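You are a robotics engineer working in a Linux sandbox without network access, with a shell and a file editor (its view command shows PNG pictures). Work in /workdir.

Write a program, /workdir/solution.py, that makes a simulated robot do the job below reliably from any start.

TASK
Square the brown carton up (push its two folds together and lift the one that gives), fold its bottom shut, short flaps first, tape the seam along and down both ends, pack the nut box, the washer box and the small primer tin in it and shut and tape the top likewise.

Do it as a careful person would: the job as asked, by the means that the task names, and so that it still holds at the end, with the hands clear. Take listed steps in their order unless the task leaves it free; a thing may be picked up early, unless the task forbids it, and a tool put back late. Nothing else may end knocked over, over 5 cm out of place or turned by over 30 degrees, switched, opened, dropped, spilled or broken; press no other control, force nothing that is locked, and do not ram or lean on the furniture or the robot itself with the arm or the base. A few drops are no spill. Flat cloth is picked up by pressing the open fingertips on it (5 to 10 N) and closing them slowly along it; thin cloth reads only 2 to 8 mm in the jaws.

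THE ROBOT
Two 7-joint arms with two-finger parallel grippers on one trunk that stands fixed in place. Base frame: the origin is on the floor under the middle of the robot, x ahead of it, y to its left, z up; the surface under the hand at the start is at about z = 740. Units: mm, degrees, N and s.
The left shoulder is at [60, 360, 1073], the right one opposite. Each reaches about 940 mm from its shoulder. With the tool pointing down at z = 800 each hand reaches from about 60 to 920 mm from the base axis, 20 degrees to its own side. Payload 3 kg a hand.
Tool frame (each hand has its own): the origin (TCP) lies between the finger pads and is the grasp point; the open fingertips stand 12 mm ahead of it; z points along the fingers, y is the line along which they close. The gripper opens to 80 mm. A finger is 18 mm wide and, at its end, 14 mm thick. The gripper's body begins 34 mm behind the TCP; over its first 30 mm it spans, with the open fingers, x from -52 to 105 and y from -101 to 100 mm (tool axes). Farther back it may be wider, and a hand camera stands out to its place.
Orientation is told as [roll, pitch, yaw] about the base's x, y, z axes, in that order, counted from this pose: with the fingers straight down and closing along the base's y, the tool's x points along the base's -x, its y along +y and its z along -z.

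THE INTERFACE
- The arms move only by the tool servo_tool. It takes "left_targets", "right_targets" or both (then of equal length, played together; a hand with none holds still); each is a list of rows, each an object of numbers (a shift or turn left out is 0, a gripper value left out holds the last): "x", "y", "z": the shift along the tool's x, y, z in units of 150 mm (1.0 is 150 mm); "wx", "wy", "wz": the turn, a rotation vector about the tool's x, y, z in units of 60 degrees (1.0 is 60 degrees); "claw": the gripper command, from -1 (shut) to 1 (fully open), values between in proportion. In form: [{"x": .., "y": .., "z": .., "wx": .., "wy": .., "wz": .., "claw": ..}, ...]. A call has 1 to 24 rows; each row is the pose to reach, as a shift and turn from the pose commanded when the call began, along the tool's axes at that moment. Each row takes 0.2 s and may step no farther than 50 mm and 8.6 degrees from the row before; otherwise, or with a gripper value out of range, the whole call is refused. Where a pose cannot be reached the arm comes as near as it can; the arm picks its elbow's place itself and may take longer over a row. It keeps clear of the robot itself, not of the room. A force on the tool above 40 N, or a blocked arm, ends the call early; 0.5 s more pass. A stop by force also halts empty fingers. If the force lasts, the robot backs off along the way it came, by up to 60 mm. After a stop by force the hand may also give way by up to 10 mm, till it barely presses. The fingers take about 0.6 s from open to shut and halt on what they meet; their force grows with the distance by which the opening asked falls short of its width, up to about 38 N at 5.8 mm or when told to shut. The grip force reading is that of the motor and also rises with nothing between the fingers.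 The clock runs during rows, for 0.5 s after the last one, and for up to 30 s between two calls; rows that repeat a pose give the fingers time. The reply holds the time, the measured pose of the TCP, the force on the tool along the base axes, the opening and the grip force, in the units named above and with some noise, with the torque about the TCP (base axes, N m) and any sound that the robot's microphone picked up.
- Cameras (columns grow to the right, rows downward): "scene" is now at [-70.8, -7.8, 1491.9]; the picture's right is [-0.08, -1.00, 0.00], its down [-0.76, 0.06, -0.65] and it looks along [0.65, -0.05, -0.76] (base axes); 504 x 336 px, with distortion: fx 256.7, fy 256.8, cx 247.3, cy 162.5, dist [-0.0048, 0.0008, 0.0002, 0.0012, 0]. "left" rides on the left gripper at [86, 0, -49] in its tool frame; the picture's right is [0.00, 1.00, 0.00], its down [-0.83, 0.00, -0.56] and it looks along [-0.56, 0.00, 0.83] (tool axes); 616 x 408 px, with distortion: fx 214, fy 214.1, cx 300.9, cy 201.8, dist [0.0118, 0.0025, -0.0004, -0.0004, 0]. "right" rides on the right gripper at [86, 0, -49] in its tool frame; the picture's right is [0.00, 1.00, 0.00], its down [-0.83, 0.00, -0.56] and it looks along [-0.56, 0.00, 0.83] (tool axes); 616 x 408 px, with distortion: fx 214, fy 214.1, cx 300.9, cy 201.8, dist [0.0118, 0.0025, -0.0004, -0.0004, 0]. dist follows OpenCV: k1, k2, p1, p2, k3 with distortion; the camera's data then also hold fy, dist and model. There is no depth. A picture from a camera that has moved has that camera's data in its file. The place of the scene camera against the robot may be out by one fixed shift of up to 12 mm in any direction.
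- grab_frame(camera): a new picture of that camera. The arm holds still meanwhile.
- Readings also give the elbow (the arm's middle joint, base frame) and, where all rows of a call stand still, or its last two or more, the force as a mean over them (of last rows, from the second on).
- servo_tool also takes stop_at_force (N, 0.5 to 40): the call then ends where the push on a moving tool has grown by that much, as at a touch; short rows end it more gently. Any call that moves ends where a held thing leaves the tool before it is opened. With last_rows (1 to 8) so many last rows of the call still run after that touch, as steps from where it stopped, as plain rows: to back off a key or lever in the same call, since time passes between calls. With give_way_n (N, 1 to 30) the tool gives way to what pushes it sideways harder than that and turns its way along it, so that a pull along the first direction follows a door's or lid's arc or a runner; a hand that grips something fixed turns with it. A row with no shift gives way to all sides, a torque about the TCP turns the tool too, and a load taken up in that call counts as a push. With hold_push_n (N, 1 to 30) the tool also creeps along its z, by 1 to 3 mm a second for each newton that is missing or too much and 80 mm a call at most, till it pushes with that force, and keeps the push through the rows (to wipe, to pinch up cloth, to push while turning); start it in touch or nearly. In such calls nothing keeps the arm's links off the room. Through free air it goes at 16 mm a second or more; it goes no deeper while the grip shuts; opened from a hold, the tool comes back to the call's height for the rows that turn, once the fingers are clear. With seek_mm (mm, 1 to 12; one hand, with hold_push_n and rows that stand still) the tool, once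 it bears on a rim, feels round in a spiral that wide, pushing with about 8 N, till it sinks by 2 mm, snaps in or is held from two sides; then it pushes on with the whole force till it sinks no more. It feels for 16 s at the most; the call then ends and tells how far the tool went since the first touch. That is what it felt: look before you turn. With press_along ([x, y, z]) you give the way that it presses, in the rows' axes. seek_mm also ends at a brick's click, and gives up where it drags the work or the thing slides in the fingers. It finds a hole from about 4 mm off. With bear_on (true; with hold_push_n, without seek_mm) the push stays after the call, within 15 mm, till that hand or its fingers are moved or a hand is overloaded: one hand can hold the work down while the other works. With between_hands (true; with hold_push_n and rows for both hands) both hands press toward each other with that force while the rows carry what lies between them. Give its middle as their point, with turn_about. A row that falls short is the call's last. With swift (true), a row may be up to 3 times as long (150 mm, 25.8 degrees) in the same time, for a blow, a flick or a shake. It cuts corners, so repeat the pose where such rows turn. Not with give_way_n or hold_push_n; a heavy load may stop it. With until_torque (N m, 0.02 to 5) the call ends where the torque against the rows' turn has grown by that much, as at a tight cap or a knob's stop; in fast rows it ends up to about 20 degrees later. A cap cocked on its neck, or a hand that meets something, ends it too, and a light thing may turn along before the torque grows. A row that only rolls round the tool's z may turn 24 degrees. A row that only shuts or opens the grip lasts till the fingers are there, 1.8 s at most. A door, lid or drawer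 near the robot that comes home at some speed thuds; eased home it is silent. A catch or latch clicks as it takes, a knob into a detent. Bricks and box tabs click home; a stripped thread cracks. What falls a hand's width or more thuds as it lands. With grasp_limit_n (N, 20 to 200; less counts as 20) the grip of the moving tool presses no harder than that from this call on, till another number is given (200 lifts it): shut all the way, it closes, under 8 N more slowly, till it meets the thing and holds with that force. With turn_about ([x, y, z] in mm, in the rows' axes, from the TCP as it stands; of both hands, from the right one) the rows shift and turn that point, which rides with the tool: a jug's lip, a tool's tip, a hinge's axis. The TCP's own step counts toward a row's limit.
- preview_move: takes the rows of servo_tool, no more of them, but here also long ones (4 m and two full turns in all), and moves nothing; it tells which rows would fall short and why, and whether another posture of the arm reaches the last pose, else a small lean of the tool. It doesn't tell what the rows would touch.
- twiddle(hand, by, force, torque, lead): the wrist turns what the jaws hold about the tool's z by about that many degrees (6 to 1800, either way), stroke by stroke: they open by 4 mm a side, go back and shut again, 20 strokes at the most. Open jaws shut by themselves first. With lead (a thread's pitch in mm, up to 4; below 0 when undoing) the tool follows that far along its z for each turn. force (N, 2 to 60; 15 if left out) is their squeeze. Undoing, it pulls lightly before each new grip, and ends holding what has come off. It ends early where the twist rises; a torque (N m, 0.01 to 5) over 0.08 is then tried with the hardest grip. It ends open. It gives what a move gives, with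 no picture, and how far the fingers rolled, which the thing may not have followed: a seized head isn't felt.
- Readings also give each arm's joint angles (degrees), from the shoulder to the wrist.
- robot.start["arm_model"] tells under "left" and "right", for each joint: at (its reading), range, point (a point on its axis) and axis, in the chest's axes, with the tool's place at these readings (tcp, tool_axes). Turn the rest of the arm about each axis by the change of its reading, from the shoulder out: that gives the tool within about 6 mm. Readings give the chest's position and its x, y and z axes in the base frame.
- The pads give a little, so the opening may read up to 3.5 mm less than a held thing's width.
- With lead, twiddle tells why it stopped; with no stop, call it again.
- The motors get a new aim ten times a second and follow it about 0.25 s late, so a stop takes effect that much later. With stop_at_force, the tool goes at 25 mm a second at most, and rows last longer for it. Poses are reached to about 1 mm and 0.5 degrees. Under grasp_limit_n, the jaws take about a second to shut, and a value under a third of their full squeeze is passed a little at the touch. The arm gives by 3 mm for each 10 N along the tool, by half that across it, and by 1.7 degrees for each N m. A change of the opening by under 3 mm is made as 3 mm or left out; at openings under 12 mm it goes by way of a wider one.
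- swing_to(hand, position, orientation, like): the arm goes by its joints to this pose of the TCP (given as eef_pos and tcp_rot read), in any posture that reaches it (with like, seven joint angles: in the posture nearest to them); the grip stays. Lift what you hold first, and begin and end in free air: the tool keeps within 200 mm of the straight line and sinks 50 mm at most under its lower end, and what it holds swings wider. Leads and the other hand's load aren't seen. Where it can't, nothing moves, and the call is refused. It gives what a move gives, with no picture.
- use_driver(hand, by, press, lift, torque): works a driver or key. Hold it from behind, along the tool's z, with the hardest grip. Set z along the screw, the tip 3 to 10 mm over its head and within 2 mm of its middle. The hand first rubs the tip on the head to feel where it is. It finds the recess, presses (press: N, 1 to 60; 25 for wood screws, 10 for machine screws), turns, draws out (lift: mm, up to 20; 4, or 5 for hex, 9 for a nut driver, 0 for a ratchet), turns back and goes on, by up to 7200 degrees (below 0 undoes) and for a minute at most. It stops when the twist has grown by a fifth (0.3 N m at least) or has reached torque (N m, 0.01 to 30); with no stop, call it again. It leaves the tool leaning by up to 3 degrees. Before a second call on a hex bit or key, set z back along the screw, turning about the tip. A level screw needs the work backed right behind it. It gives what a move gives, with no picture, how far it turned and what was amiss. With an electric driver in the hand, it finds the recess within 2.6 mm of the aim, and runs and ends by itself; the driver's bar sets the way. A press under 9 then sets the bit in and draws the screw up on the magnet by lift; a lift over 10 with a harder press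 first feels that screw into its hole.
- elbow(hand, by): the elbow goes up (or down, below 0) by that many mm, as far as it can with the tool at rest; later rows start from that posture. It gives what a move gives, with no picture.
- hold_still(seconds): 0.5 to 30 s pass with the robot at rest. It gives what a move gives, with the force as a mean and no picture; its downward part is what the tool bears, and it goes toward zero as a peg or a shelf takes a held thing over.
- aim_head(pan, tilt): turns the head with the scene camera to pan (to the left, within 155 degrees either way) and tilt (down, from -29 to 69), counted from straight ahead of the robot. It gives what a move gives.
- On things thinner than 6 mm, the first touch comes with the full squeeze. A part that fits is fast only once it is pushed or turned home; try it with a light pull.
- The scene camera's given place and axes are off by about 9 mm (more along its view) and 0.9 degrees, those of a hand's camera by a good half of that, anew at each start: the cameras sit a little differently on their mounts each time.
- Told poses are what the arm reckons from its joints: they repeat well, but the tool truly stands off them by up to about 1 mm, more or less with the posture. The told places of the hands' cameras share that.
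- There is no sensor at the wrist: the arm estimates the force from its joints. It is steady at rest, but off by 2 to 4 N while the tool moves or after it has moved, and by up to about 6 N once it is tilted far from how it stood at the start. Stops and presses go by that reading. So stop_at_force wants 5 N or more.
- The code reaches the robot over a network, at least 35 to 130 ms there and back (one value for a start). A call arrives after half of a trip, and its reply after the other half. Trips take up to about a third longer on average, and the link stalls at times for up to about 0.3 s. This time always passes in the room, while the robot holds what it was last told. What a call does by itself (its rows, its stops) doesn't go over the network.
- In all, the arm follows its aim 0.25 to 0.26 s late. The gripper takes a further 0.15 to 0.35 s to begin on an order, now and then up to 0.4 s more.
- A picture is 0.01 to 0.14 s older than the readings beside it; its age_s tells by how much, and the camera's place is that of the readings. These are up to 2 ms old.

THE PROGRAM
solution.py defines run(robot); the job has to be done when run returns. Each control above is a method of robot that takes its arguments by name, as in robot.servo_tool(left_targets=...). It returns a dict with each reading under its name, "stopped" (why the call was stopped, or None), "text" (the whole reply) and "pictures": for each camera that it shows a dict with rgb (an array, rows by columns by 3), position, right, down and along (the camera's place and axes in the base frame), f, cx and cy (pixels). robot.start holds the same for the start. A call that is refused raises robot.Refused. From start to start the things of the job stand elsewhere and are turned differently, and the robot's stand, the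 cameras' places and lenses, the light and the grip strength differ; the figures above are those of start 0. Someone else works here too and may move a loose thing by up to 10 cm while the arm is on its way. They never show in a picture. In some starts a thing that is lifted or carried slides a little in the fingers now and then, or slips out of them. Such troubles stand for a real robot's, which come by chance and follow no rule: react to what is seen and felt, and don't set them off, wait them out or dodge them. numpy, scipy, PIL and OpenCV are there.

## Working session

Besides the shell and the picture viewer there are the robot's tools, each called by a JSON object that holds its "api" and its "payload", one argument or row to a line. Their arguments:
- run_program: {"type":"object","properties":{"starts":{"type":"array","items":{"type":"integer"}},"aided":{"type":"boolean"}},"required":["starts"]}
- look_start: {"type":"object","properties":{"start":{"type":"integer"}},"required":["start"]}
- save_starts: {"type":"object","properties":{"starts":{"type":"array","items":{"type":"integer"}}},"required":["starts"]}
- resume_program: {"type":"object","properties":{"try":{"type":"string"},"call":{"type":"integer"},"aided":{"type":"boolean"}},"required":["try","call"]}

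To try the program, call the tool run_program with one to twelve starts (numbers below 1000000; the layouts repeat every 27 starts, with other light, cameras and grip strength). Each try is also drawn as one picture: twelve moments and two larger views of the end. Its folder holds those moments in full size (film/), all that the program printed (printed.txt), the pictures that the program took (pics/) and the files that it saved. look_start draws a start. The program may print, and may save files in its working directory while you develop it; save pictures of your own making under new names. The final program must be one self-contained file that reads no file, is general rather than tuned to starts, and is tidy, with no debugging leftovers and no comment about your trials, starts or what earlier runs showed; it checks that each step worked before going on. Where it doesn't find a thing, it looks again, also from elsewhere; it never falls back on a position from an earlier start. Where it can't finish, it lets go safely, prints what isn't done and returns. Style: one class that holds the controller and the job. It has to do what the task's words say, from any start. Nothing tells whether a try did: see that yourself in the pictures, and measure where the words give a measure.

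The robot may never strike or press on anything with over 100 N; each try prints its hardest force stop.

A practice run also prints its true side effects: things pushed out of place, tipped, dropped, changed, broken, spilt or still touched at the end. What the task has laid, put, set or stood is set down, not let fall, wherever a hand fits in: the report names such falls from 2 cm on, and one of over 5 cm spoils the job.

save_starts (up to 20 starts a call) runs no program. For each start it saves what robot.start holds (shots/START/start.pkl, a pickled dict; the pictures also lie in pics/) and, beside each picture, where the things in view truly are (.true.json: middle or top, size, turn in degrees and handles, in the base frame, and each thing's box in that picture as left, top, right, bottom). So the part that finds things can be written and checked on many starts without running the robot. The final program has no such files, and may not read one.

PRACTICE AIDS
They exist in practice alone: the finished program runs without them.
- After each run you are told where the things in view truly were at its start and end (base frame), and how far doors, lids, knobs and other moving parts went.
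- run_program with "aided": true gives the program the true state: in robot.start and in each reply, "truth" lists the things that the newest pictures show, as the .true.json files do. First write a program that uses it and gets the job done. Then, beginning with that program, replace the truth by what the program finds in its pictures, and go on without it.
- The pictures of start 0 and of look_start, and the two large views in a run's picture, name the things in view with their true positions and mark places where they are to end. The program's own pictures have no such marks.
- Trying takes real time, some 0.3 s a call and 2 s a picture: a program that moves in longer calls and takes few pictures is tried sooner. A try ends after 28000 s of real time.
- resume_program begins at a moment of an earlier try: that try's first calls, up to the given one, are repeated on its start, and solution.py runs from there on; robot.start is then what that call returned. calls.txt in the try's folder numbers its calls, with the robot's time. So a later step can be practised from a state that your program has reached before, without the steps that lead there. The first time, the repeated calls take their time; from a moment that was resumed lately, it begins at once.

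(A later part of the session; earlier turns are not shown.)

View /workdir/pics/a.png

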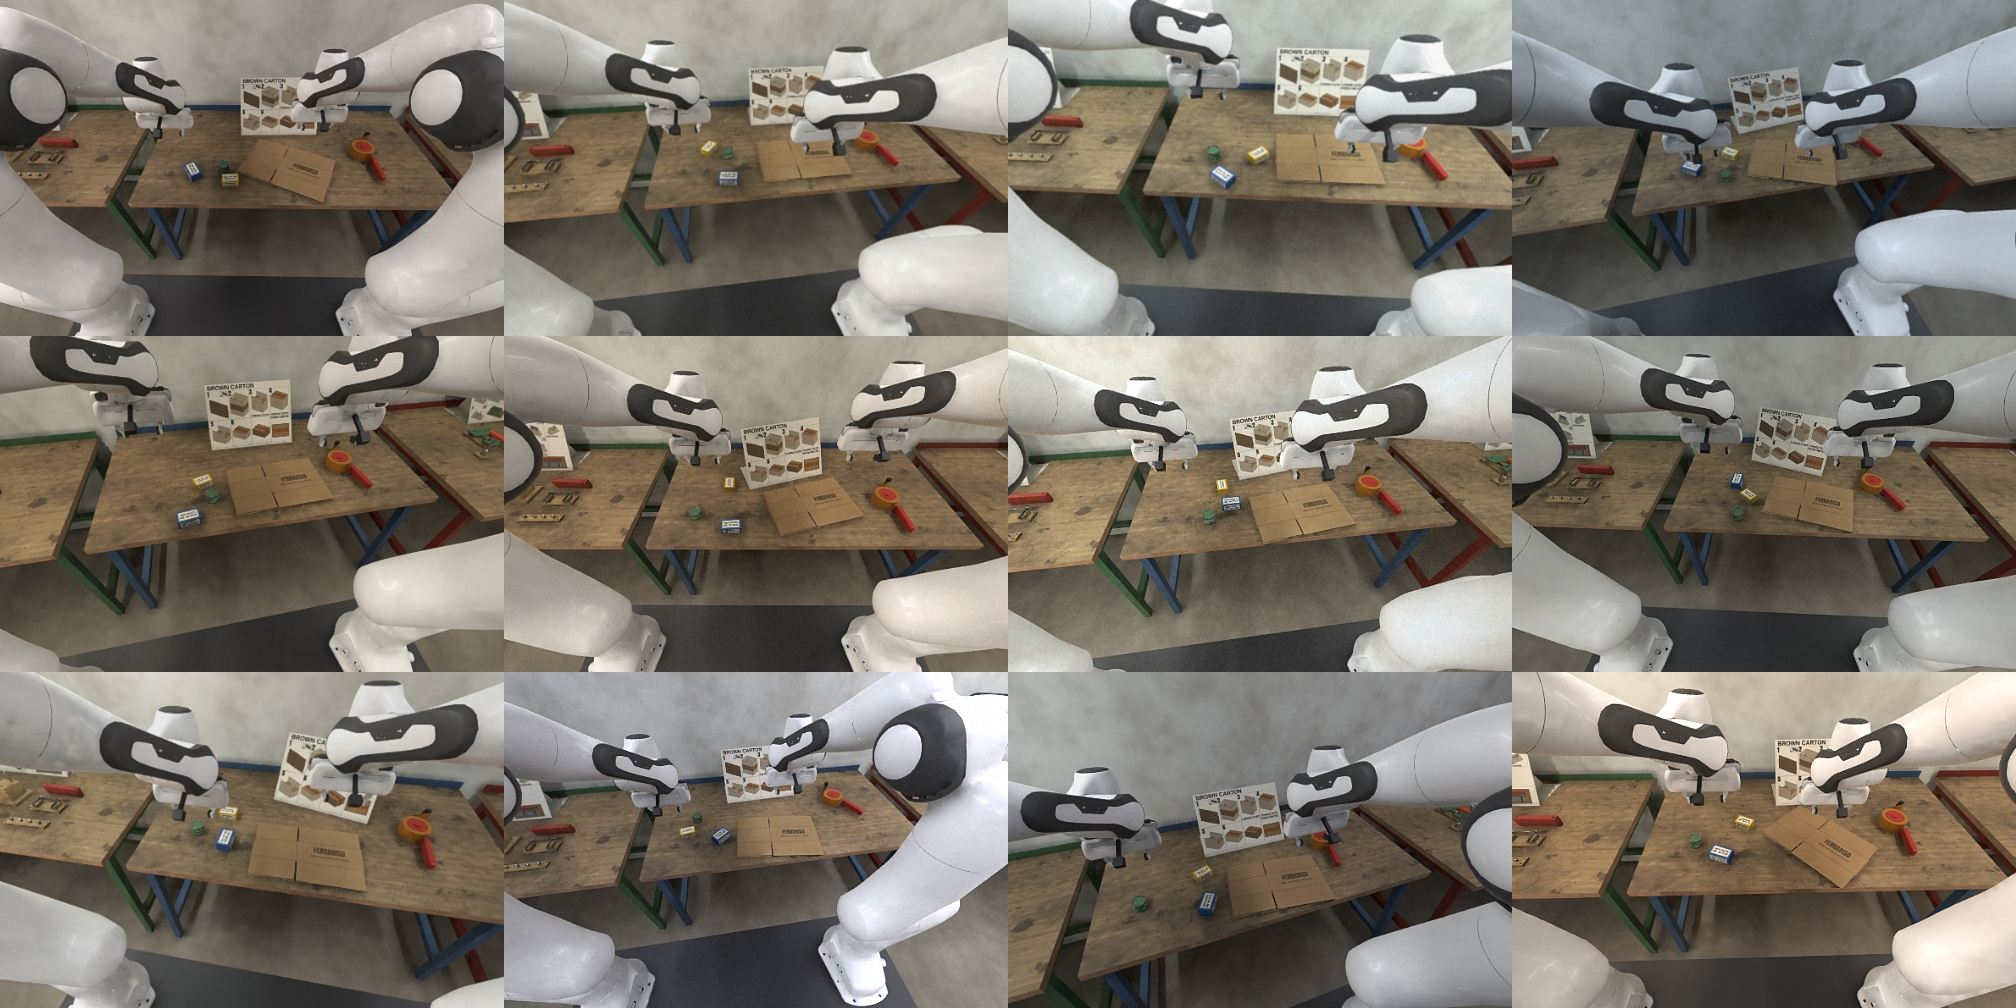

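```bash
mkdir -p /workdir/dev; cd /workdir; cat > dev/base.py <<'EOF'
import json, time
import numpy as np
import cv2
from scipy.spatial.transform import Rotation as Rot

R0 = np.diag([-1.0, 1.0, -1.0])
HANDS = ("left", "right")
np.set_printoptions(precision=1, suppress=True, linewidth=200)

def V(*a): return np.array(a, float)
def unit(v): v = np.asarray(v, float); return v / np.linalg.norm(v)
def rot(axis, deg): return Rot.from_rotvec(unit(axis) * np.radians(deg)).as_matrix()
X, Y, Z = np.eye(3)
def frame(z, x=None, y=None):
    z = unit(z)
    if x is not None:
        x = unit(np.asarray(x, float) - z * np.dot(x, z)); y = np.cross(z, x)
    else:
        y = unit(np.asarray(y, float) - z * np.dot(y, z)); x = np.cross(y, z)
    return np.column_stack([x, y, z])
def rpy(r): return Rot.from_euler("xyz", r, degrees=True).as_matrix() @ R0

class Base:
    def __init__(self, robot):
        self.robot = robot
        self.r = robot.start
        self.cmd = {}
        self.truth = {}
        self.note(robot.start)
        self.sync()
    def note(self, r):
        if "left_eef_pos" in r: self.r = r
        if r.get("truth"):
            th = r["truth"]
            if isinstance(th, dict): th = th.get("things", [])
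            for t in th: self.truth[t["name"]] = dict(t, t=r.get("time_s"))
        return r
    def pose(self, h): return np.array(self.r[h + "_eef_pos"], float), rpy(self.r[h + "_tcp_rot"])
    def force(self, h): return np.array(self.r[h + "_contact_force"], float)
    def sync(self, hands=HANDS):
        for h in hands: self.cmd[h] = self.pose(h)
    def show(self, tag=""):
        r = self.r
        s = f"[{r['time_s']:.1f}] {tag}"
        for h in HANDS:
            s += f"\n    {h[0]} p{V(*r[h+'_eef_pos'])} e{self.pose(h)[0]-self.cmd[h][0]} r{V(*r[h+'_tcp_rot'])} F{V(*r[h+'_contact_force'])} T{r[h+'_ft_torque']} o{r[h+'_opening']} g{r[h+'_grip_force']} q{[round(a) for a in r[h+'_joint angles']]}"
        known = ("time_s", "left_", "right_", "chest", "head")
        extra = [l for l in r["text"].split("\n") if l.strip() and not l.startswith(known)]
        if r.get("stopped"): s += f"\n    STOPPED {r['stopped']}"
        if extra: s += "\n    " + " | ".join(extra)[:600]
        print(s)
    def row(self, h, p, R, opening=None):
        p0, Rc = self.cmd[h]
        d = Rc.T @ (p - p0) / 150.0
        w = Rot.from_matrix(Rc.T @ R).as_rotvec(degrees=True) / 60.0
        row = dict(zip(("x", "y", "z", "wx", "wy", "wz"), map(float, [*d, *w])))
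        if opening is not None: row["claw"] = float(np.clip(opening / 40.0 - 1, -1, 1))
        return row
    def move(self, left=None, right=None, step=40.0, turn=7.5, opening=None, **kw):
        """left/right: a pose or a list of poses (p, R); both lists equally long."""
        ways = {h: ([w] if isinstance(w, tuple) else list(w)) for h, w in (("left", left), ("right", right)) if w is not None}
        n = max(len(w) for w in ways.values())
        fine = {h: [] for h in ways}
        last = {h: self.cmd[h] for h in ways}
        for i in range(n):
            k = 1; seg = {}
            for h, w in ways.items():
                p, R = w[min(i, len(w) - 1)]
                p = last[h][0] if p is None else np.asarray(p, float)
                R = last[h][1] if R is None else R
                rv = Rot.from_matrix(last[h][1].T @ R).as_rotvec()
                k = max(k, int(np.ceil(np.linalg.norm(p - last[h][0]) / step - 1e-6)), int(np.ceil(np.degrees(np.linalg.norm(rv)) / turn - 1e-6)))
                seg[h] = (p, R, rv)
            for h, (p, R, rv) in seg.items():
                for j in range(1, k + 1):
                    fine[h].append((last[h][0] + (p - last[h][0]) * j / k, last[h][1] @ Rot.from_rotvec(rv * j / k).as_matrix()))
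                last[h] = (p, R)
        total = len(next(iter(fine.values())))
        for a in range(0, total, 24):
            args = {}
            for h in fine:
                o = opening.get(h) if isinstance(opening, dict) else opening
                args[h + "_targets"] = [self.row(h, p, R, o) for p, R in fine[h][a:a + 24]]
            r = self.note(self.robot.servo_tool(**args, **kw))
            if r["stopped"] or any(k in kw for k in ("give_way_n", "hold_push_n")):
                self.sync(list(fine))
                if r["stopped"]: return r
            else:
                for h in fine: self.cmd[h] = fine[h][a:a + 24][-1]
        return r
    def go(self, h, p=None, R=None, **kw): return self.move(**{h: (p, R)}, **kw)
    def grip(self, h, opening, **kw): return self.move(**{h: [self.cmd[h]] * 2}, opening=opening, **kw)
    def swing(self, h, p, R, like=None):
        o = Rot.from_matrix(R @ R0.T).as_euler("xyz", degrees=True)
        kw = {} if like is None else dict(like=[float(a) for a in like])
        r = self.note(self.robot.swing_to(hand=h, position=[float(a) for a in p], orientation=[float(a) for a in o], **kw))
        self.sync([h]); return r
    def snap(self, cam, name=None):
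        r = self.note(self.robot.grab_frame(camera=cam))
        pic = r["pictures"][cam]
        if name:
            cv2.imwrite(name + ".png", pic["rgb"][:, :, ::-1])
            json.dump({k: np.asarray(v).tolist() for k, v in pic.items() if k != "rgb"} | {"truth": r.get("truth")}, open(name + ".json", "w"))
        return pic
    def cam_pose(self, at, target, xhint):
        """Tool pose that puts the hand camera at `at`, looking at `target`."""
        along = unit(np.asarray(target, float) - at)
        C = frame(along, x=xhint)
        R = C @ rot(Y, 34.1)
        return np.asarray(at, float) - R @ V(86, 0, -49), R
    def tell(self, keys=None):
        for k, t in self.truth.items():
            if t["t"] is not None and self.r["time_s"] - t["t"] > 3: continue
            if keys and not any(a in k for a in keys): continue
            print("      T", k.replace("brown carton", "C"), {a: b for a, b in t.items() if a in ("centre", "yaw", "tilt", "now", "top", "foot_top_z", "size")})
EOF
cat > dev/e1.py <<'EOF'
def run(robot):
    b = Base(robot)
    print([a for a in dir(robot) if not a.startswith("_")])
    print(type(robot.start.get("truth")), str(robot.start.get("truth"))[:300])
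    g = b.truth["red tape gun"]; c = V(*g["centre"]); print(g)
    t0=time.time()
    p, R = b.cam_pose(c + V(0, 0, 250), c, -X)
    r = b.go("right", p, R); b.show("above gun"); print(r["text"], list(r.keys()), list(r["pictures"].keys()), time.time()-t0)
    b.snap("right", "gun_top"); print(time.time()-t0)
    p, R = b.cam_pose(c + V(70, 0, 140), c + V(70,0,0), -X)
    b.go("right", p, R); b.show("above gun"); b.snap("right", "gun_top2")
    p, R = b.cam_pose(c + V(70, 170, 70), c + V(70,0,0), Y)
    b.go("right", p + 50 * Z, R); b.go("right", p, R); b.show("side gun"); b.snap("right", "gun_side")
    b.go("right", p + 80 * Z, R)
    p, R = b.cam_pose(c + V(70, -170, 70), c + V(70,0,0), -Y)
    b.go("right", c + V(70,0,180), R0)
    b.go("right", p + 50 * Z, R); b.go("right", p, R); b.show("side gun2"); b.snap("right", "gun_side2")
    b.go("right", p + 120 * Z, R)
    l = V(*b.truth["carton leaflet"]["centre"])
    p, R = b.cam_pose(l + V(-250, 0, 110), l + V(-40,0,0), -X)
    b.go("right", p, R); b.show("leaflet"); b.snap("right", "leaflet")
    b.snap("scene", "scene")
    cc = V(*b.truth["brown carton"]["centre"])
    n = rot(Z, b.truth["brown carton"]["yaw"]) @ Y
    u = rot(Z, b.truth["brown carton"]["yaw"]) @ X
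    for nm, uu in (("fold_l", -110), ("fold_r", 270)):
        tg = cc + u * uu - n * 100
        p, R = b.cam_pose(tg - n * 110 + 90 * Z, tg, -n)
        b.go("right", p + 60 * Z, R); b.go("right", p, R); b.show(nm); b.snap("right", nm)
        b.go("right", p + 60 * Z, R)
    print(time.time()-t0)
    for k,t in b.truth.items(): print(t)
EOF
cat dev/base.py dev/e1.py > solution.py
```

```text
(no output)
```

{"api": "run_program", "payload": {
  "starts": [1],
  "aided": true
}}

```text
start 1: the program ran to its end; ended at 31 s after 24 calls; force stops 0; side effects: none; picture: runs/003_start1/film.png
truly, at the start (base frame, mm): brown carton middle [694.0, -114.0, 742.0], turned -116.0 degrees; nut box middle [607.0, 251.0, 759.0], turned -149.0 degrees; brown carton inside top [654.0, -94.0, 828.0], turned -116.0 degrees; washer box middle [560.0, 76.0, 756.0], turned 95.0 degrees; small primer tin middle [639.0, 114.0, 760.0], turned 154.0 degrees; brown carton back wall middle [620.0, -267.0, 752.0], turned to 178.0 degrees (shut 90.0, open 0.0); brown carton back top flap middle [704.0, -308.0, 752.0], turned to 0.0 degrees (shut 90.0, open 0.0); brown carton back bottom flap middle [535.0, -226.0, 752.0], turned to 0.0 degrees (shut 90.0, open 0.0); brown carton front top flap middle [778.0, -155.0, 742.0], turned to 0.0 degrees (shut 90.0, open 0.0); brown carton left wall middle [709.0, -82.0, 749.0], turned to 2.0 degrees (shut 90.0, open 0.0); brown carton front bottom flap middle [609.0, -73.0, 742.0], turned to 0.0 degrees (shut 90.0, open 0.0); brown carton left top flap middle [790.0, -121.0, 749.0], turned to 0.0 degrees (shut 90.0, open 0.0); brown carton left bottom flap middle [628.0, -43.0, 749.0], turned to 0.0 degrees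 (shut 90.0, open 0.0); red tape gun middle [712.0, -580.0, 769.0], turned 0.0 degrees; carton leaflet middle [999.0, -170.0, 873.0], turned -88.0 degrees
truly, at the end (base frame, mm): brown carton middle [694.0, -114.0, 742.0], turned -116.0 degrees; nut box middle [607.0, 251.0, 759.0], turned -149.0 degrees; brown carton inside top [654.0, -94.0, 828.0], turned -116.0 degrees; washer box middle [560.0, 76.0, 756.0], turned 95.0 degrees; small primer tin middle [639.0, 114.0, 760.0], turned 154.0 degrees; brown carton right bottom flap middle [523.0, -259.0, 745.0], turned to -0.0 degrees (shut 90.0, open 0.0); brown carton back bottom flap middle [535.0, -226.0, 752.0], turned to 0.0 degrees (shut 90.0, open 0.0); brown carton back wall middle [620.0, -267.0, 752.0], turned to 178.0 degrees (shut 90.0, open 0.0); brown carton front bottom flap middle [609.0, -73.0, 742.0], turned to 0.0 degrees (shut 90.0, open 0.0); brown carton back top flap middle [704.0, -308.0, 752.0], turned to 0.0 degrees (shut 90.0, open 0.0); brown carton left bottom flap middle [628.0, -43.0, 749.0], turned to 0.0 degrees (shut 90.0, open 0.0); brown carton left wall middle [709.0, -82.0, 749.0], turned to 2.0 degrees (shut 90.0, open 0.0)
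truly, parts that move: brown carton back wall turns from 90 (shut) to 0 (open) degrees: 178 at the start, 178 to 178 on the way, 178 at the end; brown carton back top flap turns from 90 (shut) to 0 (open) degrees: 0 at the start, 0 to 0 on the way, 0 at the end; brown carton back bottom flap turns from 90 (shut) to 0 (open) degrees: 0 at the start, 0 to 0 on the way, 0 at the end; brown carton front top flap turns from 90 (shut) to 0 (open) degrees: 0 at the start, 0 to 0 on the way, 0 at the end; brown carton left wall turns from 90 (shut) to 0 (open) degrees: 2 at the start, 2 to 2 on the way, 2 at the end; brown carton front bottom flap turns from 90 (shut) to 0 (open) degrees: 0 at the start, 0 to 0 on the way, 0 at the end; brown carton left top flap turns from 90 (shut) to 0 (open) degrees: 0 at the start, 0 to 0 on the way, 0 at the end; brown carton left bottom flap turns from 90 (shut) to 0 (open) degrees: 0 at the start, 0 to 0 on the way, 0 at the end
pivot': [665.0, -289.0, 752.0], 'now': 0.0, 'shut_open': [90.0, 0.0], 't': 30.9}
{'name': 'brown carton back bottom flap', 'centre': [535.0, -226.0, 752.0], 'handles': [[487.0, -246.0, 752.0]], 'moves': 'turns', 'axis': [-0.44, -0.9, 0.0], 'pivot': [574.0, -245.0, 752.0], 'now': 0.0, 'shut_open': [90.0, 0.0], 't': 30.9}
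{'name': 'brown carton front top flap', 'centre': [778.0, -155.0, 742.0], 'handles': [[809.0, -170.0, 742.0]], 'moves': 'turns', 'axis': [-0.44, -0.9, 0.0], 'pivot': [739.0, -136.0, 742.0], 'now': 0.0, 'shut_open': [90.0, 0.0], 't': None}
{'name': 'brown carton left wall', 'centre': [709.0, -82.0, 749.0], 'moves': 'turns', 'axis': [-0.9, 0.44, 0.0], 'pivot': [672.0, -159.0, 750.0], 'now': 2.0, 'shut_open': [90.0, 0.0], 't': 30.9}
{'name': 'brown carton front bottom flap', 'centre': [609.0, -73.0, 742.0], 'handles': [[595.0, -23.0, 742.0]], 'moves': 'turns', 'axis': [0.44, 0.9, 0.0], 'pivot': [648.0, -92.0, 742.0], 'now': 0.0, 'shut_open': [90.0, 0.0], 't': 30.9}
{'name': 'brown carton left top flap', 'centre': [790.0, -121.0, 749.0], 'handles': [[821.0, -136.0, 749.0]], 'moves': 'turns', 'axis': [0.44, 0.9, -0.03], 'pivot': [751.0, -103.0, 749.0], 'now': 0.0, 'shut_open': [90.0, 0.0], 't': None}
{'name': 'brown carton left bottom flap', 'centre': [628.0, -43.0, 749.0], 'handles': [[585.0, -52.0, 750.0]], 'moves': 'turns', 'axis': [-0.44, -0.9, 0.03], 'pivot': [667.0, -62.0, 749.0], 'now': 0.0, 'shut_open': [90.0, 0.0], 't': 30.9}
{'name': 'red tape gun', 'centre': [712.0, -580.0, 769.0], 'size': [307.0, 125.0, 58.0], 'yaw': 0.0, 'tilt': 0, 'foot_top_z': [740.0, 798.0], 'handles': [[619.0, -598.0, 769.0]], 't': 18.7}
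{'name': 'carton leaflet', 'centre': [999.0, -170.0, 873.0], 'size': [420.0, 193.0, 265.0], 'yaw': -88.0, 'tilt': 0, 'foot_top_z': [740.0, 1005.0], 't': None}
{'name': 'brown carton right top flap', 'centre': [685.0, -337.0, 745.0], 'handles': [[717.0, -353.0, 745.0]], 'moves': 'turns', 'axis': [-0.44, -0.9, 0.03], 'pivot': [646.0, -319.0, 745.0], 'now': -0.0, 'shut_open': [90.0, 0.0], 't': 21.9}
{'name': 'brown carton right wall', 'centre': [604.0, -298.0, 745.0], 'moves': 'turns', 'axis': [-0.9, 0.44, 0.0], 'pivot': [641.0, -222.0, 743.0], 'now': 2.0, 'shut_open': [90.0, 0.0], 't': 21.9}
{'name': 'brown carton right bottom flap', 'centre': [523.0, -259.0, 745.0], 'handles': [[504.0, -219.0, 744.0]], 'moves': 'turns', 'axis': [0.44, 0.9, -0.03], 'pivot': [562.0, -278.0, 745.0], 'now': -0.0, 'shut_open': [90.0, 0.0], 't': 30.9}
```

```bash
cd /workdir; ls -R runs/003_start1 | head -70; head -60 runs/003_start1/printed.txt | cut -c1-400; cat runs/003_start1/calls.txt | cut -c1-200
```

```text
runs/003_start1:
calls.txt
film
film.png
fold_l.json
fold_l.png
fold_r.json
fold_r.png
gun_side.json
gun_side.png
gun_side2.json
gun_side2.png
gun_top.json
gun_top.png
gun_top2.json
gun_top2.png
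leaflet.json
leaflet.png
pics
printed.txt
scene.json
scene.png
solution.py

runs/003_start1/film:
00_0s.png
01_7s.png
02_7s.png
03_13s.png
04_13s.png
05_19s.png
06_19s.png
07_22s.png
08_22s.png
09_29s.png
10_29s.png
11_31s.png

runs/003_start1/pics:
000_left.json
000_left.png
000_right.json
000_right.png
000_scene.json
000_scene.png
002_right.json
002_right.png
004_right.json
004_right.png
008_right.json
008_right.png
014_right.json
014_right.png
018_right.json
018_right.png
019_scene.json
019_scene.png
022_right.json
022_right.png
027_right.json
027_right.png
['Refused', 'start']
<class 'list'> [{'name': 'brown carton', 'centre': [694.0, -114.0, 742.0], 'size': [240.0, 101.0, 4.0], 'yaw': -116.0, 'tilt': 0, 'foot_top_z': [740.0, 743.0]}, {'name': 'nut box', 'centre': [607.0, 251.0, 759.0], 'size': [85.0, 52.0, 38.0], 'yaw': -149.0, 'tilt': 0, 'foot_top_z': [740.0, 778.0]}, {'name': 'brown 
{'name': 'red tape gun', 'centre': [712.0, -580.0, 769.0], 'size': [307.0, 125.0, 58.0], 'yaw': 0.0, 'tilt': 0, 'foot_top_z': [740.0, 798.0], 'handles': [[619.0, -598.0, 769.0]], 't': 0.0}
[2.5] above gun
    l p[606.8 304.8 980.7] e[ 0.1 -0.1  0. ] r[0. 0. 0.] F[ 0.9 -1.1 -0.2] T[-0.06, 0.05, 0.02] o80.0 g0.1 q[5, 6, 0, 125, 0, 49, 6]
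    r p[ 734.8 -528.6  940.5] e[-20.9  51.4  10.3] r[-0.1 28.5  0.2] F[-0.8 -0.5 -0.1] T[-0.15, -0.27, -0.16] o80.0 g0.0 q[-11, 69, -4, 25, -3, 114, -14]
    right hand out of reach, approached as far as the arm can: row 8 (row 8: the arm is stretched; short by 18.0 mm and 2.0 degrees) | right joints allow a turn about the tool's z of: [130.0, -200.0]
time_s: 2.5
left_eef_pos: [606.8, 304.8, 980.7]
left_tcp_rot: [0.0, 0.0, 0.0]
left_contact_force: [0.9, -1.1, -0.2]
left_ft_torque: [-0.06, 0.05, 0.02]
left_opening: 80.0
left_grip_force: 0.1
left_joint angles: [5.2, 6.5, 0.5, 124.6, -0.1, 48.9, 5.8]
left_elbow: [177.2, 348.2, 1378.2]
right_eef_pos: [734.8, -528.6, 940.5]
right_tcp_rot: [-0.1, 28.5, 0.2]
right_contact_force: [-0.8, -0.5, -0.1]
right_ft_torque: [-0.15, -0.27, -0.16]
right_opening: 80.0
right_grip_force: 0.0
right_joint angles: [-10.8, 69.1, -4.5, 25.1, -2.6, 113.6, -14.1]
right_elbow: [378.2, -427.0, 1108.9]
right hand out of reach, approached as far as the arm can: row 8 (row 8: the arm is stretched; short by 18.0 mm and 2.0 degrees)
right joints allow a turn about the tool's z of: [130.0, -200.0]
chest position: [0.1, -0.1, 1072.9]
chest axes: [[1.0, -0.0001, -0.0001], [0.0001, 1.0, 0.0001], [0.0001, -0.0001, 1.0]]
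head pan, tilt: [0.7, 45.3] ['stopped', 'text', 'time_s', 'left_eef_pos', 'left_tcp_rot', 'left_contact_force', 'left_ft_torque', 'left_opening', 'left_grip_force', 'left_joint angles', 'left_elbow', 'right_eef_pos', 'right_tcp_rot', 'right_contact_force', 'right_ft_torque', 'right_opening', 'right_grip_force', 'right_joint angles', 'right_elbow', 'right hand out of reach, approached as far as the
1.7590768337249756
[3.6] above gun
    l p[606.7 304.9 980.7] e[0. 0. 0.] r[0. 0. 0.] F[ 0.9 -0.6 -0.2] T[-0.13, 0.04, 0.02] o80.0 g0.0 q[5, 6, 0, 125, 0, 49, 6]
    r p[ 734.9 -528.4  938.9] e[-90.8  51.6 118.7] r[-0.1 28.5  0.2] F[-1.4 -1.6  0.4] T[-0.03, -0.35, -0.23] o80.0 g0.1 q[-11, 70, -4, 24, -3, 114, -14]
    right hand out of reach, approached as far as the arm can: row 1 (row 1: the arm is stretched; short by 30.0 mm and 0.0 degrees) | right joints allow a turn about the tool's z of: [130.0, -200.0]
[8.4] side gun
    l p[606.6 304.9 980.8] e[-0.1  0.   0.1] r[0. 0. 0.] F[ 1.5 -0.8  0.1] T[0.01, 0.03, 0.04] o80.0 g0.1 q[5, 6, 0, 125, 0, 49, 6]
    r p[ 688.6 -456.9  959.4] e[-93.4  51.9 113.8] r[  6.9 -33.6 -93.7] F[-0.6  0.1  1.3] T[-0.1, -0.01, -0.34] o80.0 g0.1 q[24, 23, -28, 112, -33, 46, 112]
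    right joints allow a turn about the tool's z of: [60.0, -330.0]
[17.2] side gun2
    l p[606.7 304.9 980.7] e[0. 0. 0.] r[0. 0. 0.] F[-0.2 -0.4 -0.4] T[-0.08, -0.05, 0.03] o80.0 g0.1 q[5, 6, 0, 125, 0, 49, 6]
    r p[ 688.7 -599.2  959.1] e[-93.3  52.  113.5] r[ -6.5 -33.3  93.7] F[-1.2 -0.9 -0.1] T[-0.13, -0.1, -0.15] o80.0 g0.2 q[-26, 36, -4, 84, 35, 76, -135]
    right joints allow a turn about the tool's z of: [260.0, -80.0]
[21.9] leaflet
    l p[606.7 304.4 980.8] e[ 0.  -0.5  0.1] r[0. 0. 0.] F[ 0.4 -1.  -0.8] T[0.05, 0.04, -0.01] o80.0 g0.0 q[5, 6, 0, 125, 0, 49, 6]
    r p[ 741.  -118.6 1100.3] e[-106.9   51.4  119.8] r[ -0.2 -34.    0.1] F[-0.6 -0.4  1.6] T[-0.17, 0.07, -0.25] o80.0 g0.1 q[28, 16, -8, 104, -20, 29, 35]
    right joints allow a turn about the tool's z of: [130.0, -260.0]
[25.2] fold_l
    l p[606.6 304.9 980.8] e[-0.1  0.   0.1] r[0. 0. 0.] F[-0.1 -0.8 -0.3] T[0.03, -0.17, -0.02] o80.0 g0.0 q[5, 6, 0, 125, 0, 49, 6]
    r p[550.2  86.1 910.7] e[-89.9  51.4 101.1] r[  2.6 -21.5 -26.8] F[-0.6 -1.3  0.6] T[-0.02, -0.1, -0.17] o80.0 g0.1 q[53, 28, -8, 108, -26, 38, 92]
    right joints allow a turn about the tool's z of: [80.0, -320.0]
[29.9] fold_r
    l p[606.3 305.1 981.2] e[-0.4  0.2  0.5] r[ 0.  -0.1  0. ] F[-0.1 -1.1 -1.4] T[0.01, -0.05, -0.02] o80.0 g0.1 q[5, 6, 0, 125, 0, 49, 6]
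    r p[ 384.5 -255.8  893.7] e[-89.1  51.1  84.1] r[  2.6 -21.5 -26.8] F[-0.4 -0.7  0.8] T[-0.19, -0.08, -0.32] o80.0 g0.0 q[28, -16, -17, 170, -68, 17, 101]
    right joints allow a turn about the tool's z of: [20.0, -310.0]
17.385810613632202
{'name': 'brown carton', 'centre': [694.0, -114.0, 742.0], 'size': [240.0, 101.0, 4.0], 'yaw': -116.0, 'tilt': 0, 'foot_top_z': [740.0, 743.0], 't': 30.9}
{'name': 'nut box', 'centre': [607.0, 251.0, 759.0], 'size': [85.0, 52.0, 38.0], 'yaw': -149.0, 'tilt': 0, 'foot_top_z': [740.0, 778.0], 't': 30.9}
{'name': 'brown carton inside', 'top': [654.0, -94.0, 828.0], 'size': [228.0, 158.0], 'yaw': -116.0, 't': 30.9}
{'name': 'washer box', 'centre': [560.0, 76.0, 756.0], 'size': [75.0, 48.0, 32.0], 'yaw': 95.0, 'tilt': 0, 'foot_top_z': [740.0, 772.0], 't': 30.9}
{'name': 'small primer tin', 'centre': [639.0, 114.0, 760.0], 'size': [54.0, 54.0, 40.0], 'yaw': 154.0, 'tilt': 0, 'foot_top_z': [740.0, 780.0], 't': 30.9}
1 2.5 s servo_tool
2 2.6 s grab_frame
3 3.6 s servo_tool
4 3.7 s grab_frame
5 7.5 s servo_tool
6 8.4 s servo_tool
7 8.5 s grab_frame
8 9.7 s servo_tool
9 12.9 s servo_tool
10 16.2 s servo_tool
11 17.2 s servo_tool
12 17.3 s grab_frame
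13 18.7 s servo_tool
14 21.9 s servo_tool
15 22.0 s grab_frame
16 22.1 s grab_frame
17 24.3 s servo_tool
18 25.2 s servo_tool
19 25.3 s grab_frame
20 26.3 s servo_tool
21 28.9 s servo_tool
22 29.9 s servo_tool
23 30.0 s grab_frame
24 30.9 s servo_tool
```

View /workdir/runs/003_start1/film.png

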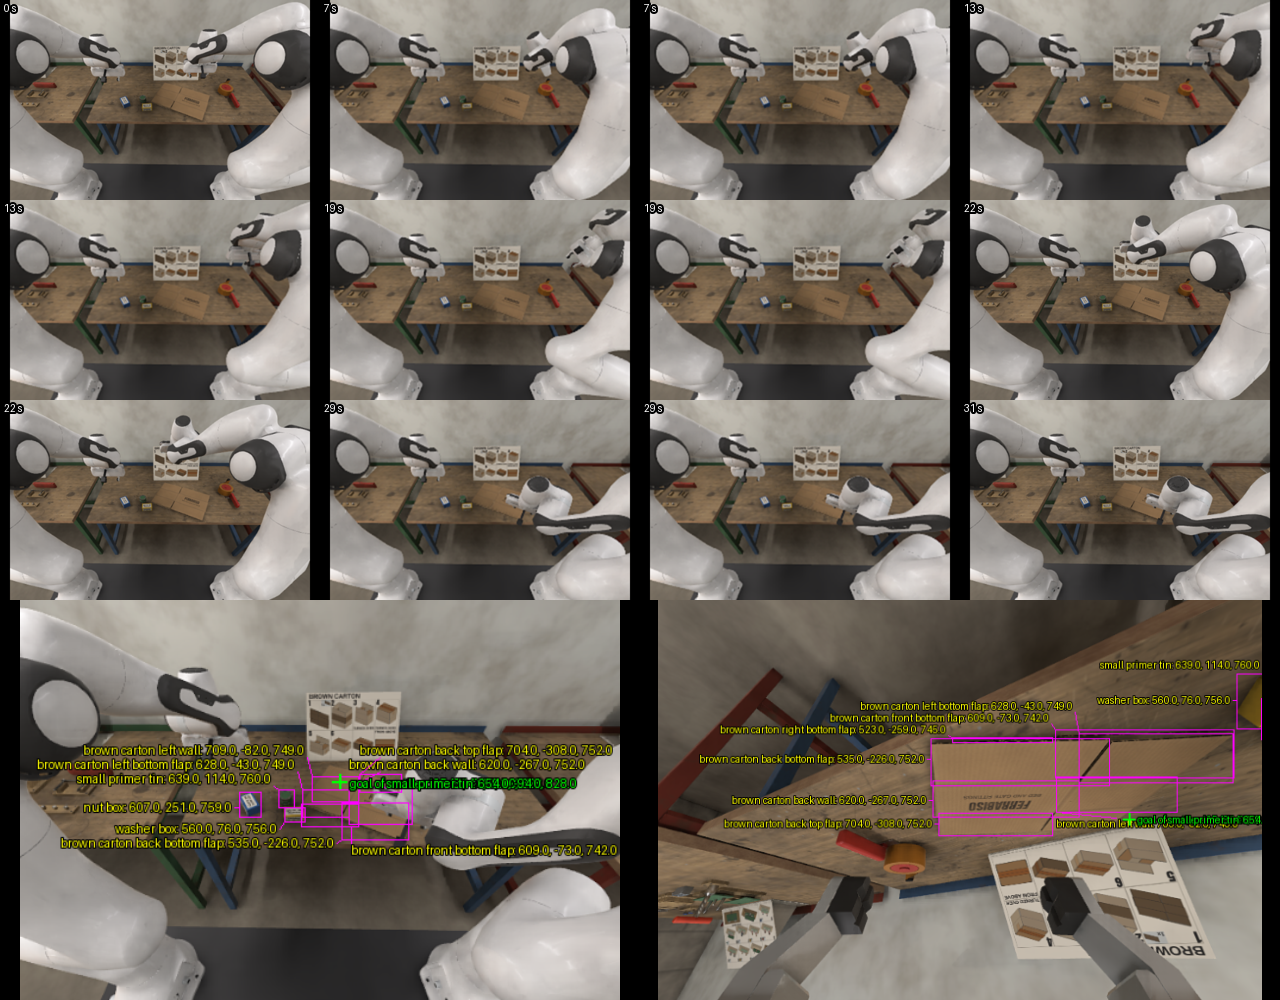

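```bash
cd /workdir; cat > dev/sheet.py <<'EOF'
import sys, os
from PIL import Image, ImageDraw
# usage: sheet.py out cols scale file...   (hand pictures are turned upright; file@l,t,r,b crops)
out, cols, sc = sys.argv[1], int(sys.argv[2]), float(sys.argv[3])
ims=[]
for f in sys.argv[4:]:
    crop=None
    if '@' in f: f,c=f.split('@'); crop=[int(a) for a in c.split(',')]
    if not os.path.exists(f): continue
    im=Image.open(f).convert('RGB')
    if im.size==(616,408): im=im.rotate(180)
    if crop: im=im.crop(crop)
    im=im.resize((int(im.width*sc),int(im.height*sc)),Image.LANCZOS)
    ImageDraw.Draw(im).text((3,3),os.path.basename(f)[:-4],fill=(255,255,0),stroke_width=1,stroke_fill=(0,0,0))
    ims.append(im)
w=max(i.width for i in ims); h=max(i.height for i in ims)
W=Image.new('RGB',(w*cols,h*((len(ims)+cols-1)//cols)))
for i,im in enumerate(ims): W.paste(im,((i%cols)*w,(i//cols)*h))
W.save(out)
EOF
R=runs/003_start1; python3 dev/sheet.py pics/a.png 2 1.4 $R/gun_top.png $R/gun_side.png $R/gun_side2.png $R/leaflet.png
```

```text
(no output)
```

View /workdir/pics/a.png

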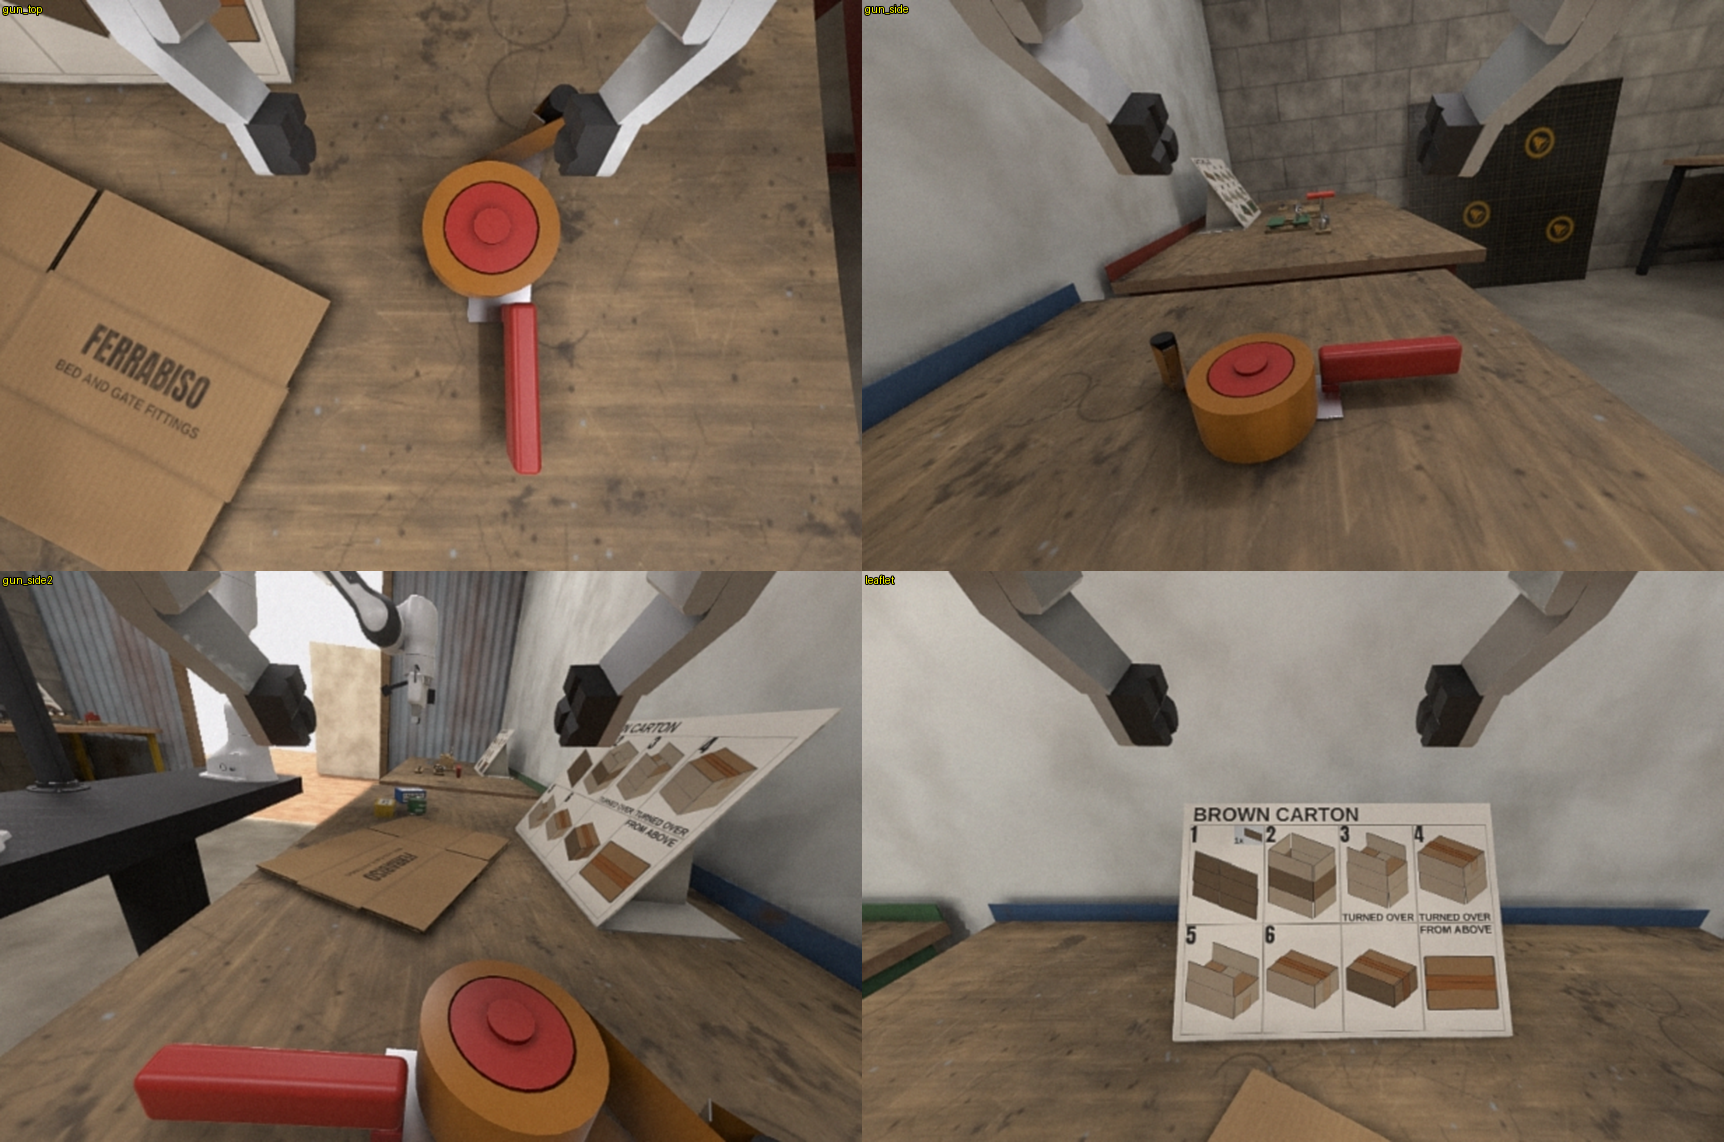

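```bash
cd /workdir; python3 - <<'EOF'
s=open('dev/base.py').read()
s=s.replace('''            if r["stopped"] or any(k in kw for k in ("give_way_n", "hold_push_n")):''','''            if r["stopped"] or "out of reach" in r["text"] or any(k in kw for k in ("give_way_n", "hold_push_n")):''')
open('dev/base.py','w').write(s)
EOF
cat > dev/e2.py <<'EOF'
def run(robot):
    b = Base(robot)
    g = b.truth["red tape gun"]; c = V(*g["centre"]); h = V(*g["handles"][0]); print(g)
    G = rot(Z, g["yaw"])
    b.go("right", c + V(60, 0, 200), R0); b.snap("right", "g0")
    b.go("right", c + V(130, -30, 90), rot(Y,10)@R0); b.show("near"); b.snap("right", "g1")
    b.go("right", h + 100 * Z, G @ R0); b.snap("right", "g2")
    b.go("right", h, G @ R0); b.grip("right", 0); b.show("grip"); b.snap("right", "g3")
    b.go("right", h + 150 * Z); b.show("lift"); b.snap("right", "g4")
    rel = R0.T @ G.T @ (c + G @ V(135, -40, 0) - h)
    tg = V(560, 0, 960)
    p, R = b.cam_pose(tg + V(0, 120, 50), tg, Y)
    print(p)
    b.go("left", p, R); b.show("left")
    along = unit(V(0,-120,-50))
    for i, M in enumerate([rot(Z, 0), rot(Z, 45), rot(Z, 90), rot(Z,135), rot(Z,30)@rot(X, 60), rot(X, 110)]):
        R = M @ R0
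        b.go("right", tg - R @ rel + 50*along, R); b.go("right", tg - R @ rel, R); b.show(f"v{i}"); b.snap("left", f"v{i}"); b.tell(["gun"])
EOF
cat dev/base.py dev/e2.py > solution.py
```

```text
(no output)
```

{"api": "run_program", "payload": {
  "starts": [6],
  "aided": true
}}

```text
start 6: the program ran to its end; ended at 41 s after 30 calls; force stops 0; side effects: parcel gun is still touched; picture: runs/004_start6/film.png
truly, at the start (base frame, mm): brown carton middle [597.0, -196.0, 742.0], turned -75.0 degrees; nut box middle [475.0, 95.0, 759.0], turned -86.0 degrees; brown carton inside top [554.0, -207.0, 828.0], turned -75.0 degrees; washer box middle [745.0, 122.0, 756.0], turned 1.0 degrees; small primer tin middle [546.0, 265.0, 760.0], turned 28.0 degrees; brown carton back bottom flap middle [550.0, -384.0, 752.0], turned to 0.0 degrees (shut 90.0, open 0.0); brown carton back wall middle [641.0, -360.0, 752.0], turned to 178.0 degrees (shut 90.0, open 0.0); brown carton front bottom flap middle [507.0, -220.0, 742.0], turned to 0.0 degrees (shut 90.0, open 0.0); brown carton back top flap middle [732.0, -336.0, 752.0], turned to 0.0 degrees (shut 90.0, open 0.0); brown carton left bottom flap middle [501.0, -185.0, 749.0], turned to 0.0 degrees (shut 90.0, open 0.0); brown carton left wall middle [588.0, -162.0, 749.0], turned to 2.0 degrees (shut 90.0, open 0.0); red tape gun middle [599.0, -646.0, 769.0], turned 1.0 degrees; brown carton front top flap middle [688.0, -171.0, 742.0], turned to 0.0 degrees (shut 90.0, open 0.0); brown carton left top flap middle [675.0, -139.0, 749.0], turned to 0.0 degrees (shut 90.0, open 0.0)
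truly, at the end (base frame, mm): brown carton middle [597.0, -195.0, 742.0], turned -75.0 degrees; nut box middle [475.0, 95.0, 759.0], turned -86.0 degrees; brown carton inside top [554.0, -207.0, 829.0], turned -75.0 degrees; washer box middle [745.0, 122.0, 756.0], turned 1.0 degrees; small primer tin middle [546.0, 265.0, 760.0], turned 28.0 degrees; red tape gun middle [408.0, 29.0, 1003.0], turned 29.0 degrees; brown carton left wall middle [588.0, -162.0, 749.0], turned to 2.0 degrees (shut 90.0, open 0.0); brown carton left bottom flap middle [501.0, -185.0, 749.0], turned to 0.0 degrees (shut 90.0, open 0.0); brown carton left top flap middle [675.0, -138.0, 749.0], turned to 0.0 degrees (shut 90.0, open 0.0); brown carton front bottom flap middle [507.0, -220.0, 742.0], turned to 0.0 degrees (shut 90.0, open 0.0); brown carton front top flap middle [688.0, -171.0, 742.0], turned to -0.0 degrees (shut 90.0, open 0.0); carton leaflet middle [875.0, -157.0, 873.0], turned -73.0 degrees
truly, parts that move: brown carton back bottom flap turns from 90 (shut) to 0 (open) degrees: 0 at the start, 0 to 0 on the way, 0 at the end; brown carton back wall turns from 90 (shut) to 0 (open) degrees: 178 at the start, 178 to 178 on the way, 178 at the end; brown carton front bottom flap turns from 90 (shut) to 0 (open) degrees: 0 at the start, 0 to 0 on the way, 0 at the end; brown carton back top flap turns from 90 (shut) to 0 (open) degrees: 0 at the start, 0 to 0 on the way, 0 at the end; brown carton left bottom flap turns from 90 (shut) to 0 (open) degrees: 0 at the start, 0 to 0 on the way, 0 at the end; brown carton left wall turns from 90 (shut) to 0 (open) degrees: 2 at the start, 2 to 2 on the way, 2 at the end; brown carton front top flap turns from 90 (shut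) to 0 (open) degrees: 0 at the start, 0 to 0 on the way, -0 at the end; brown carton left top flap turns from 90 (shut) to 0 (open) degrees: 0 at the start, 0 to 0 on the way, 0 at the end
-0.23, 0.14, 0.05] o80.0 g0.0 q[18, 8, 11, 122, 44, 41, -92]
    r p[ 383.  -146.3  959.8] e[ 0.4 -0.9 -0.2] r[ 0.  0. 45.] F[ 1.   0.4 -5.2] T[-0.3, 0.26, -0.06] o22.0 g30.7 q[16, -18, 18, 156, 8, 42, -18]
    right joints allow a turn about the tool's z of: [170.0, -200.0]
      T red tape gun {'centre': [423.0, -82.0, 898.0], 'size': [307.0, 125.0, 58.0], 'yaw': 45.0, 'tilt': 40, 'foot_top_z': [776.0, 1019.0]}
[28.9] v2
    l p[ 559.9   21.  1015.6] e[-0.1 -0.2 -0.6] r[  0.1 -33.2 -89.9] F[-1.6  2.  -0.7] T[-0.12, 0.0, 0.15] o80.0 g0.0 q[18, 8, 11, 122, 44, 41, -92]
    r p[ 537.2 -227.8  959.6] e[-0.2  0.5 -0.4] r[ 0.   0.2 90. ] F[-0.4 -0.9 -4.5] T[-0.14, -0.16, -0.04] o22.0 g31.0 q[12, 0, 4, 136, 0, 44, -74]
    right joints allow a turn about the tool's z of: [190.0, -130.0]
      T red tape gun {'centre': [521.0, -155.0, 897.0], 'size': [307.0, 125.0, 58.0], 'yaw': 90.0, 'tilt': 41, 'foot_top_z': [775.0, 1019.0]}
[32.5] v3
    l p[ 559.9   20.7 1015.6] e[-0.1 -0.5 -0.6] r[  0.1 -33.2 -89.9] F[-2.   2.5  0.4] T[-0.08, -0.09, 0.25] o80.0 g0.2 q[18, 8, 11, 122, 44, 41, -92]
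    r p[ 704.6 -177.2  960.1] e[-0.8  0.2  0.1] r[ -0.1   0.1 135.2] F[-0.3  0.2 -4.7] T[-0.28, -0.39, 0.12] o22.0 g30.9 q[10, 28, 7, 97, -4, 56, -117]
    right joints allow a turn about the tool's z of: [260.0, -100.0]
      T red tape gun {'centre': [641.0, -138.0, 898.0], 'size': [307.0, 125.0, 58.0], 'yaw': 135.0, 'tilt': 40, 'foot_top_z': [776.0, 1020.0]}
[38.0] v4
    l p[ 559.9   20.9 1015.6] e[-0.1 -0.3 -0.6] r[  0.1 -33.2 -89.9] F[-0.7  2.1 -0.6] T[-0.14, 0.06, 0.19] o80.0 g0.1 q[18, 8, 11, 122, 44, 41, -92]
    r p[ 356.6 -104.3  979. ] e[-0.   0.1 -0.6] r[60.1  0.  30. ] F[ 0.3  2.9 -4.9] T[-0.73, -0.11, 0.08] o22.0 g31.1 q[7, -8, 10, 150, 63, 75, -52]
    right joints allow a turn about the tool's z of: [170.0, -150.0]
      T red tape gun {'centre': [389.0, -14.0, 963.0], 'size': [307.0, 125.0, 58.0], 'yaw': 66.0, 'tilt': 68, 'foot_top_z': [848.0, 1078.0]}
[41.2] v5
    l p[ 568.4   29.6 1023.4] e[8.4 8.4 7.2] r[ -2.3 -33.1 -90.7] F[22.  11.5 11.3] T[0.05, 1.74, -1.49] o80.0 g0.1 q[17, 9, 10, 120, 42, 47, -92]
    r p[323.9 -11.3 975.3] e[-7.8 -3.6 -6. ] r[110.3   1.3   0.6] F[-22.2  -8.  -17.5] T[-0.12, 0.3, 0.19] o22.8 g30.8 q[10, 15, 15, 159, 116, 104, -84]
    right joints allow a turn about the tool's z of: [200.0, -120.0]
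      T red tape gun {'centre': [408.0, 29.0, 1003.0], 'size': [307.0, 125.0, 58.0], 'yaw': 29.0, 'tilt': 110, 'foot_top_z': [917.0, 1088.0]}
```

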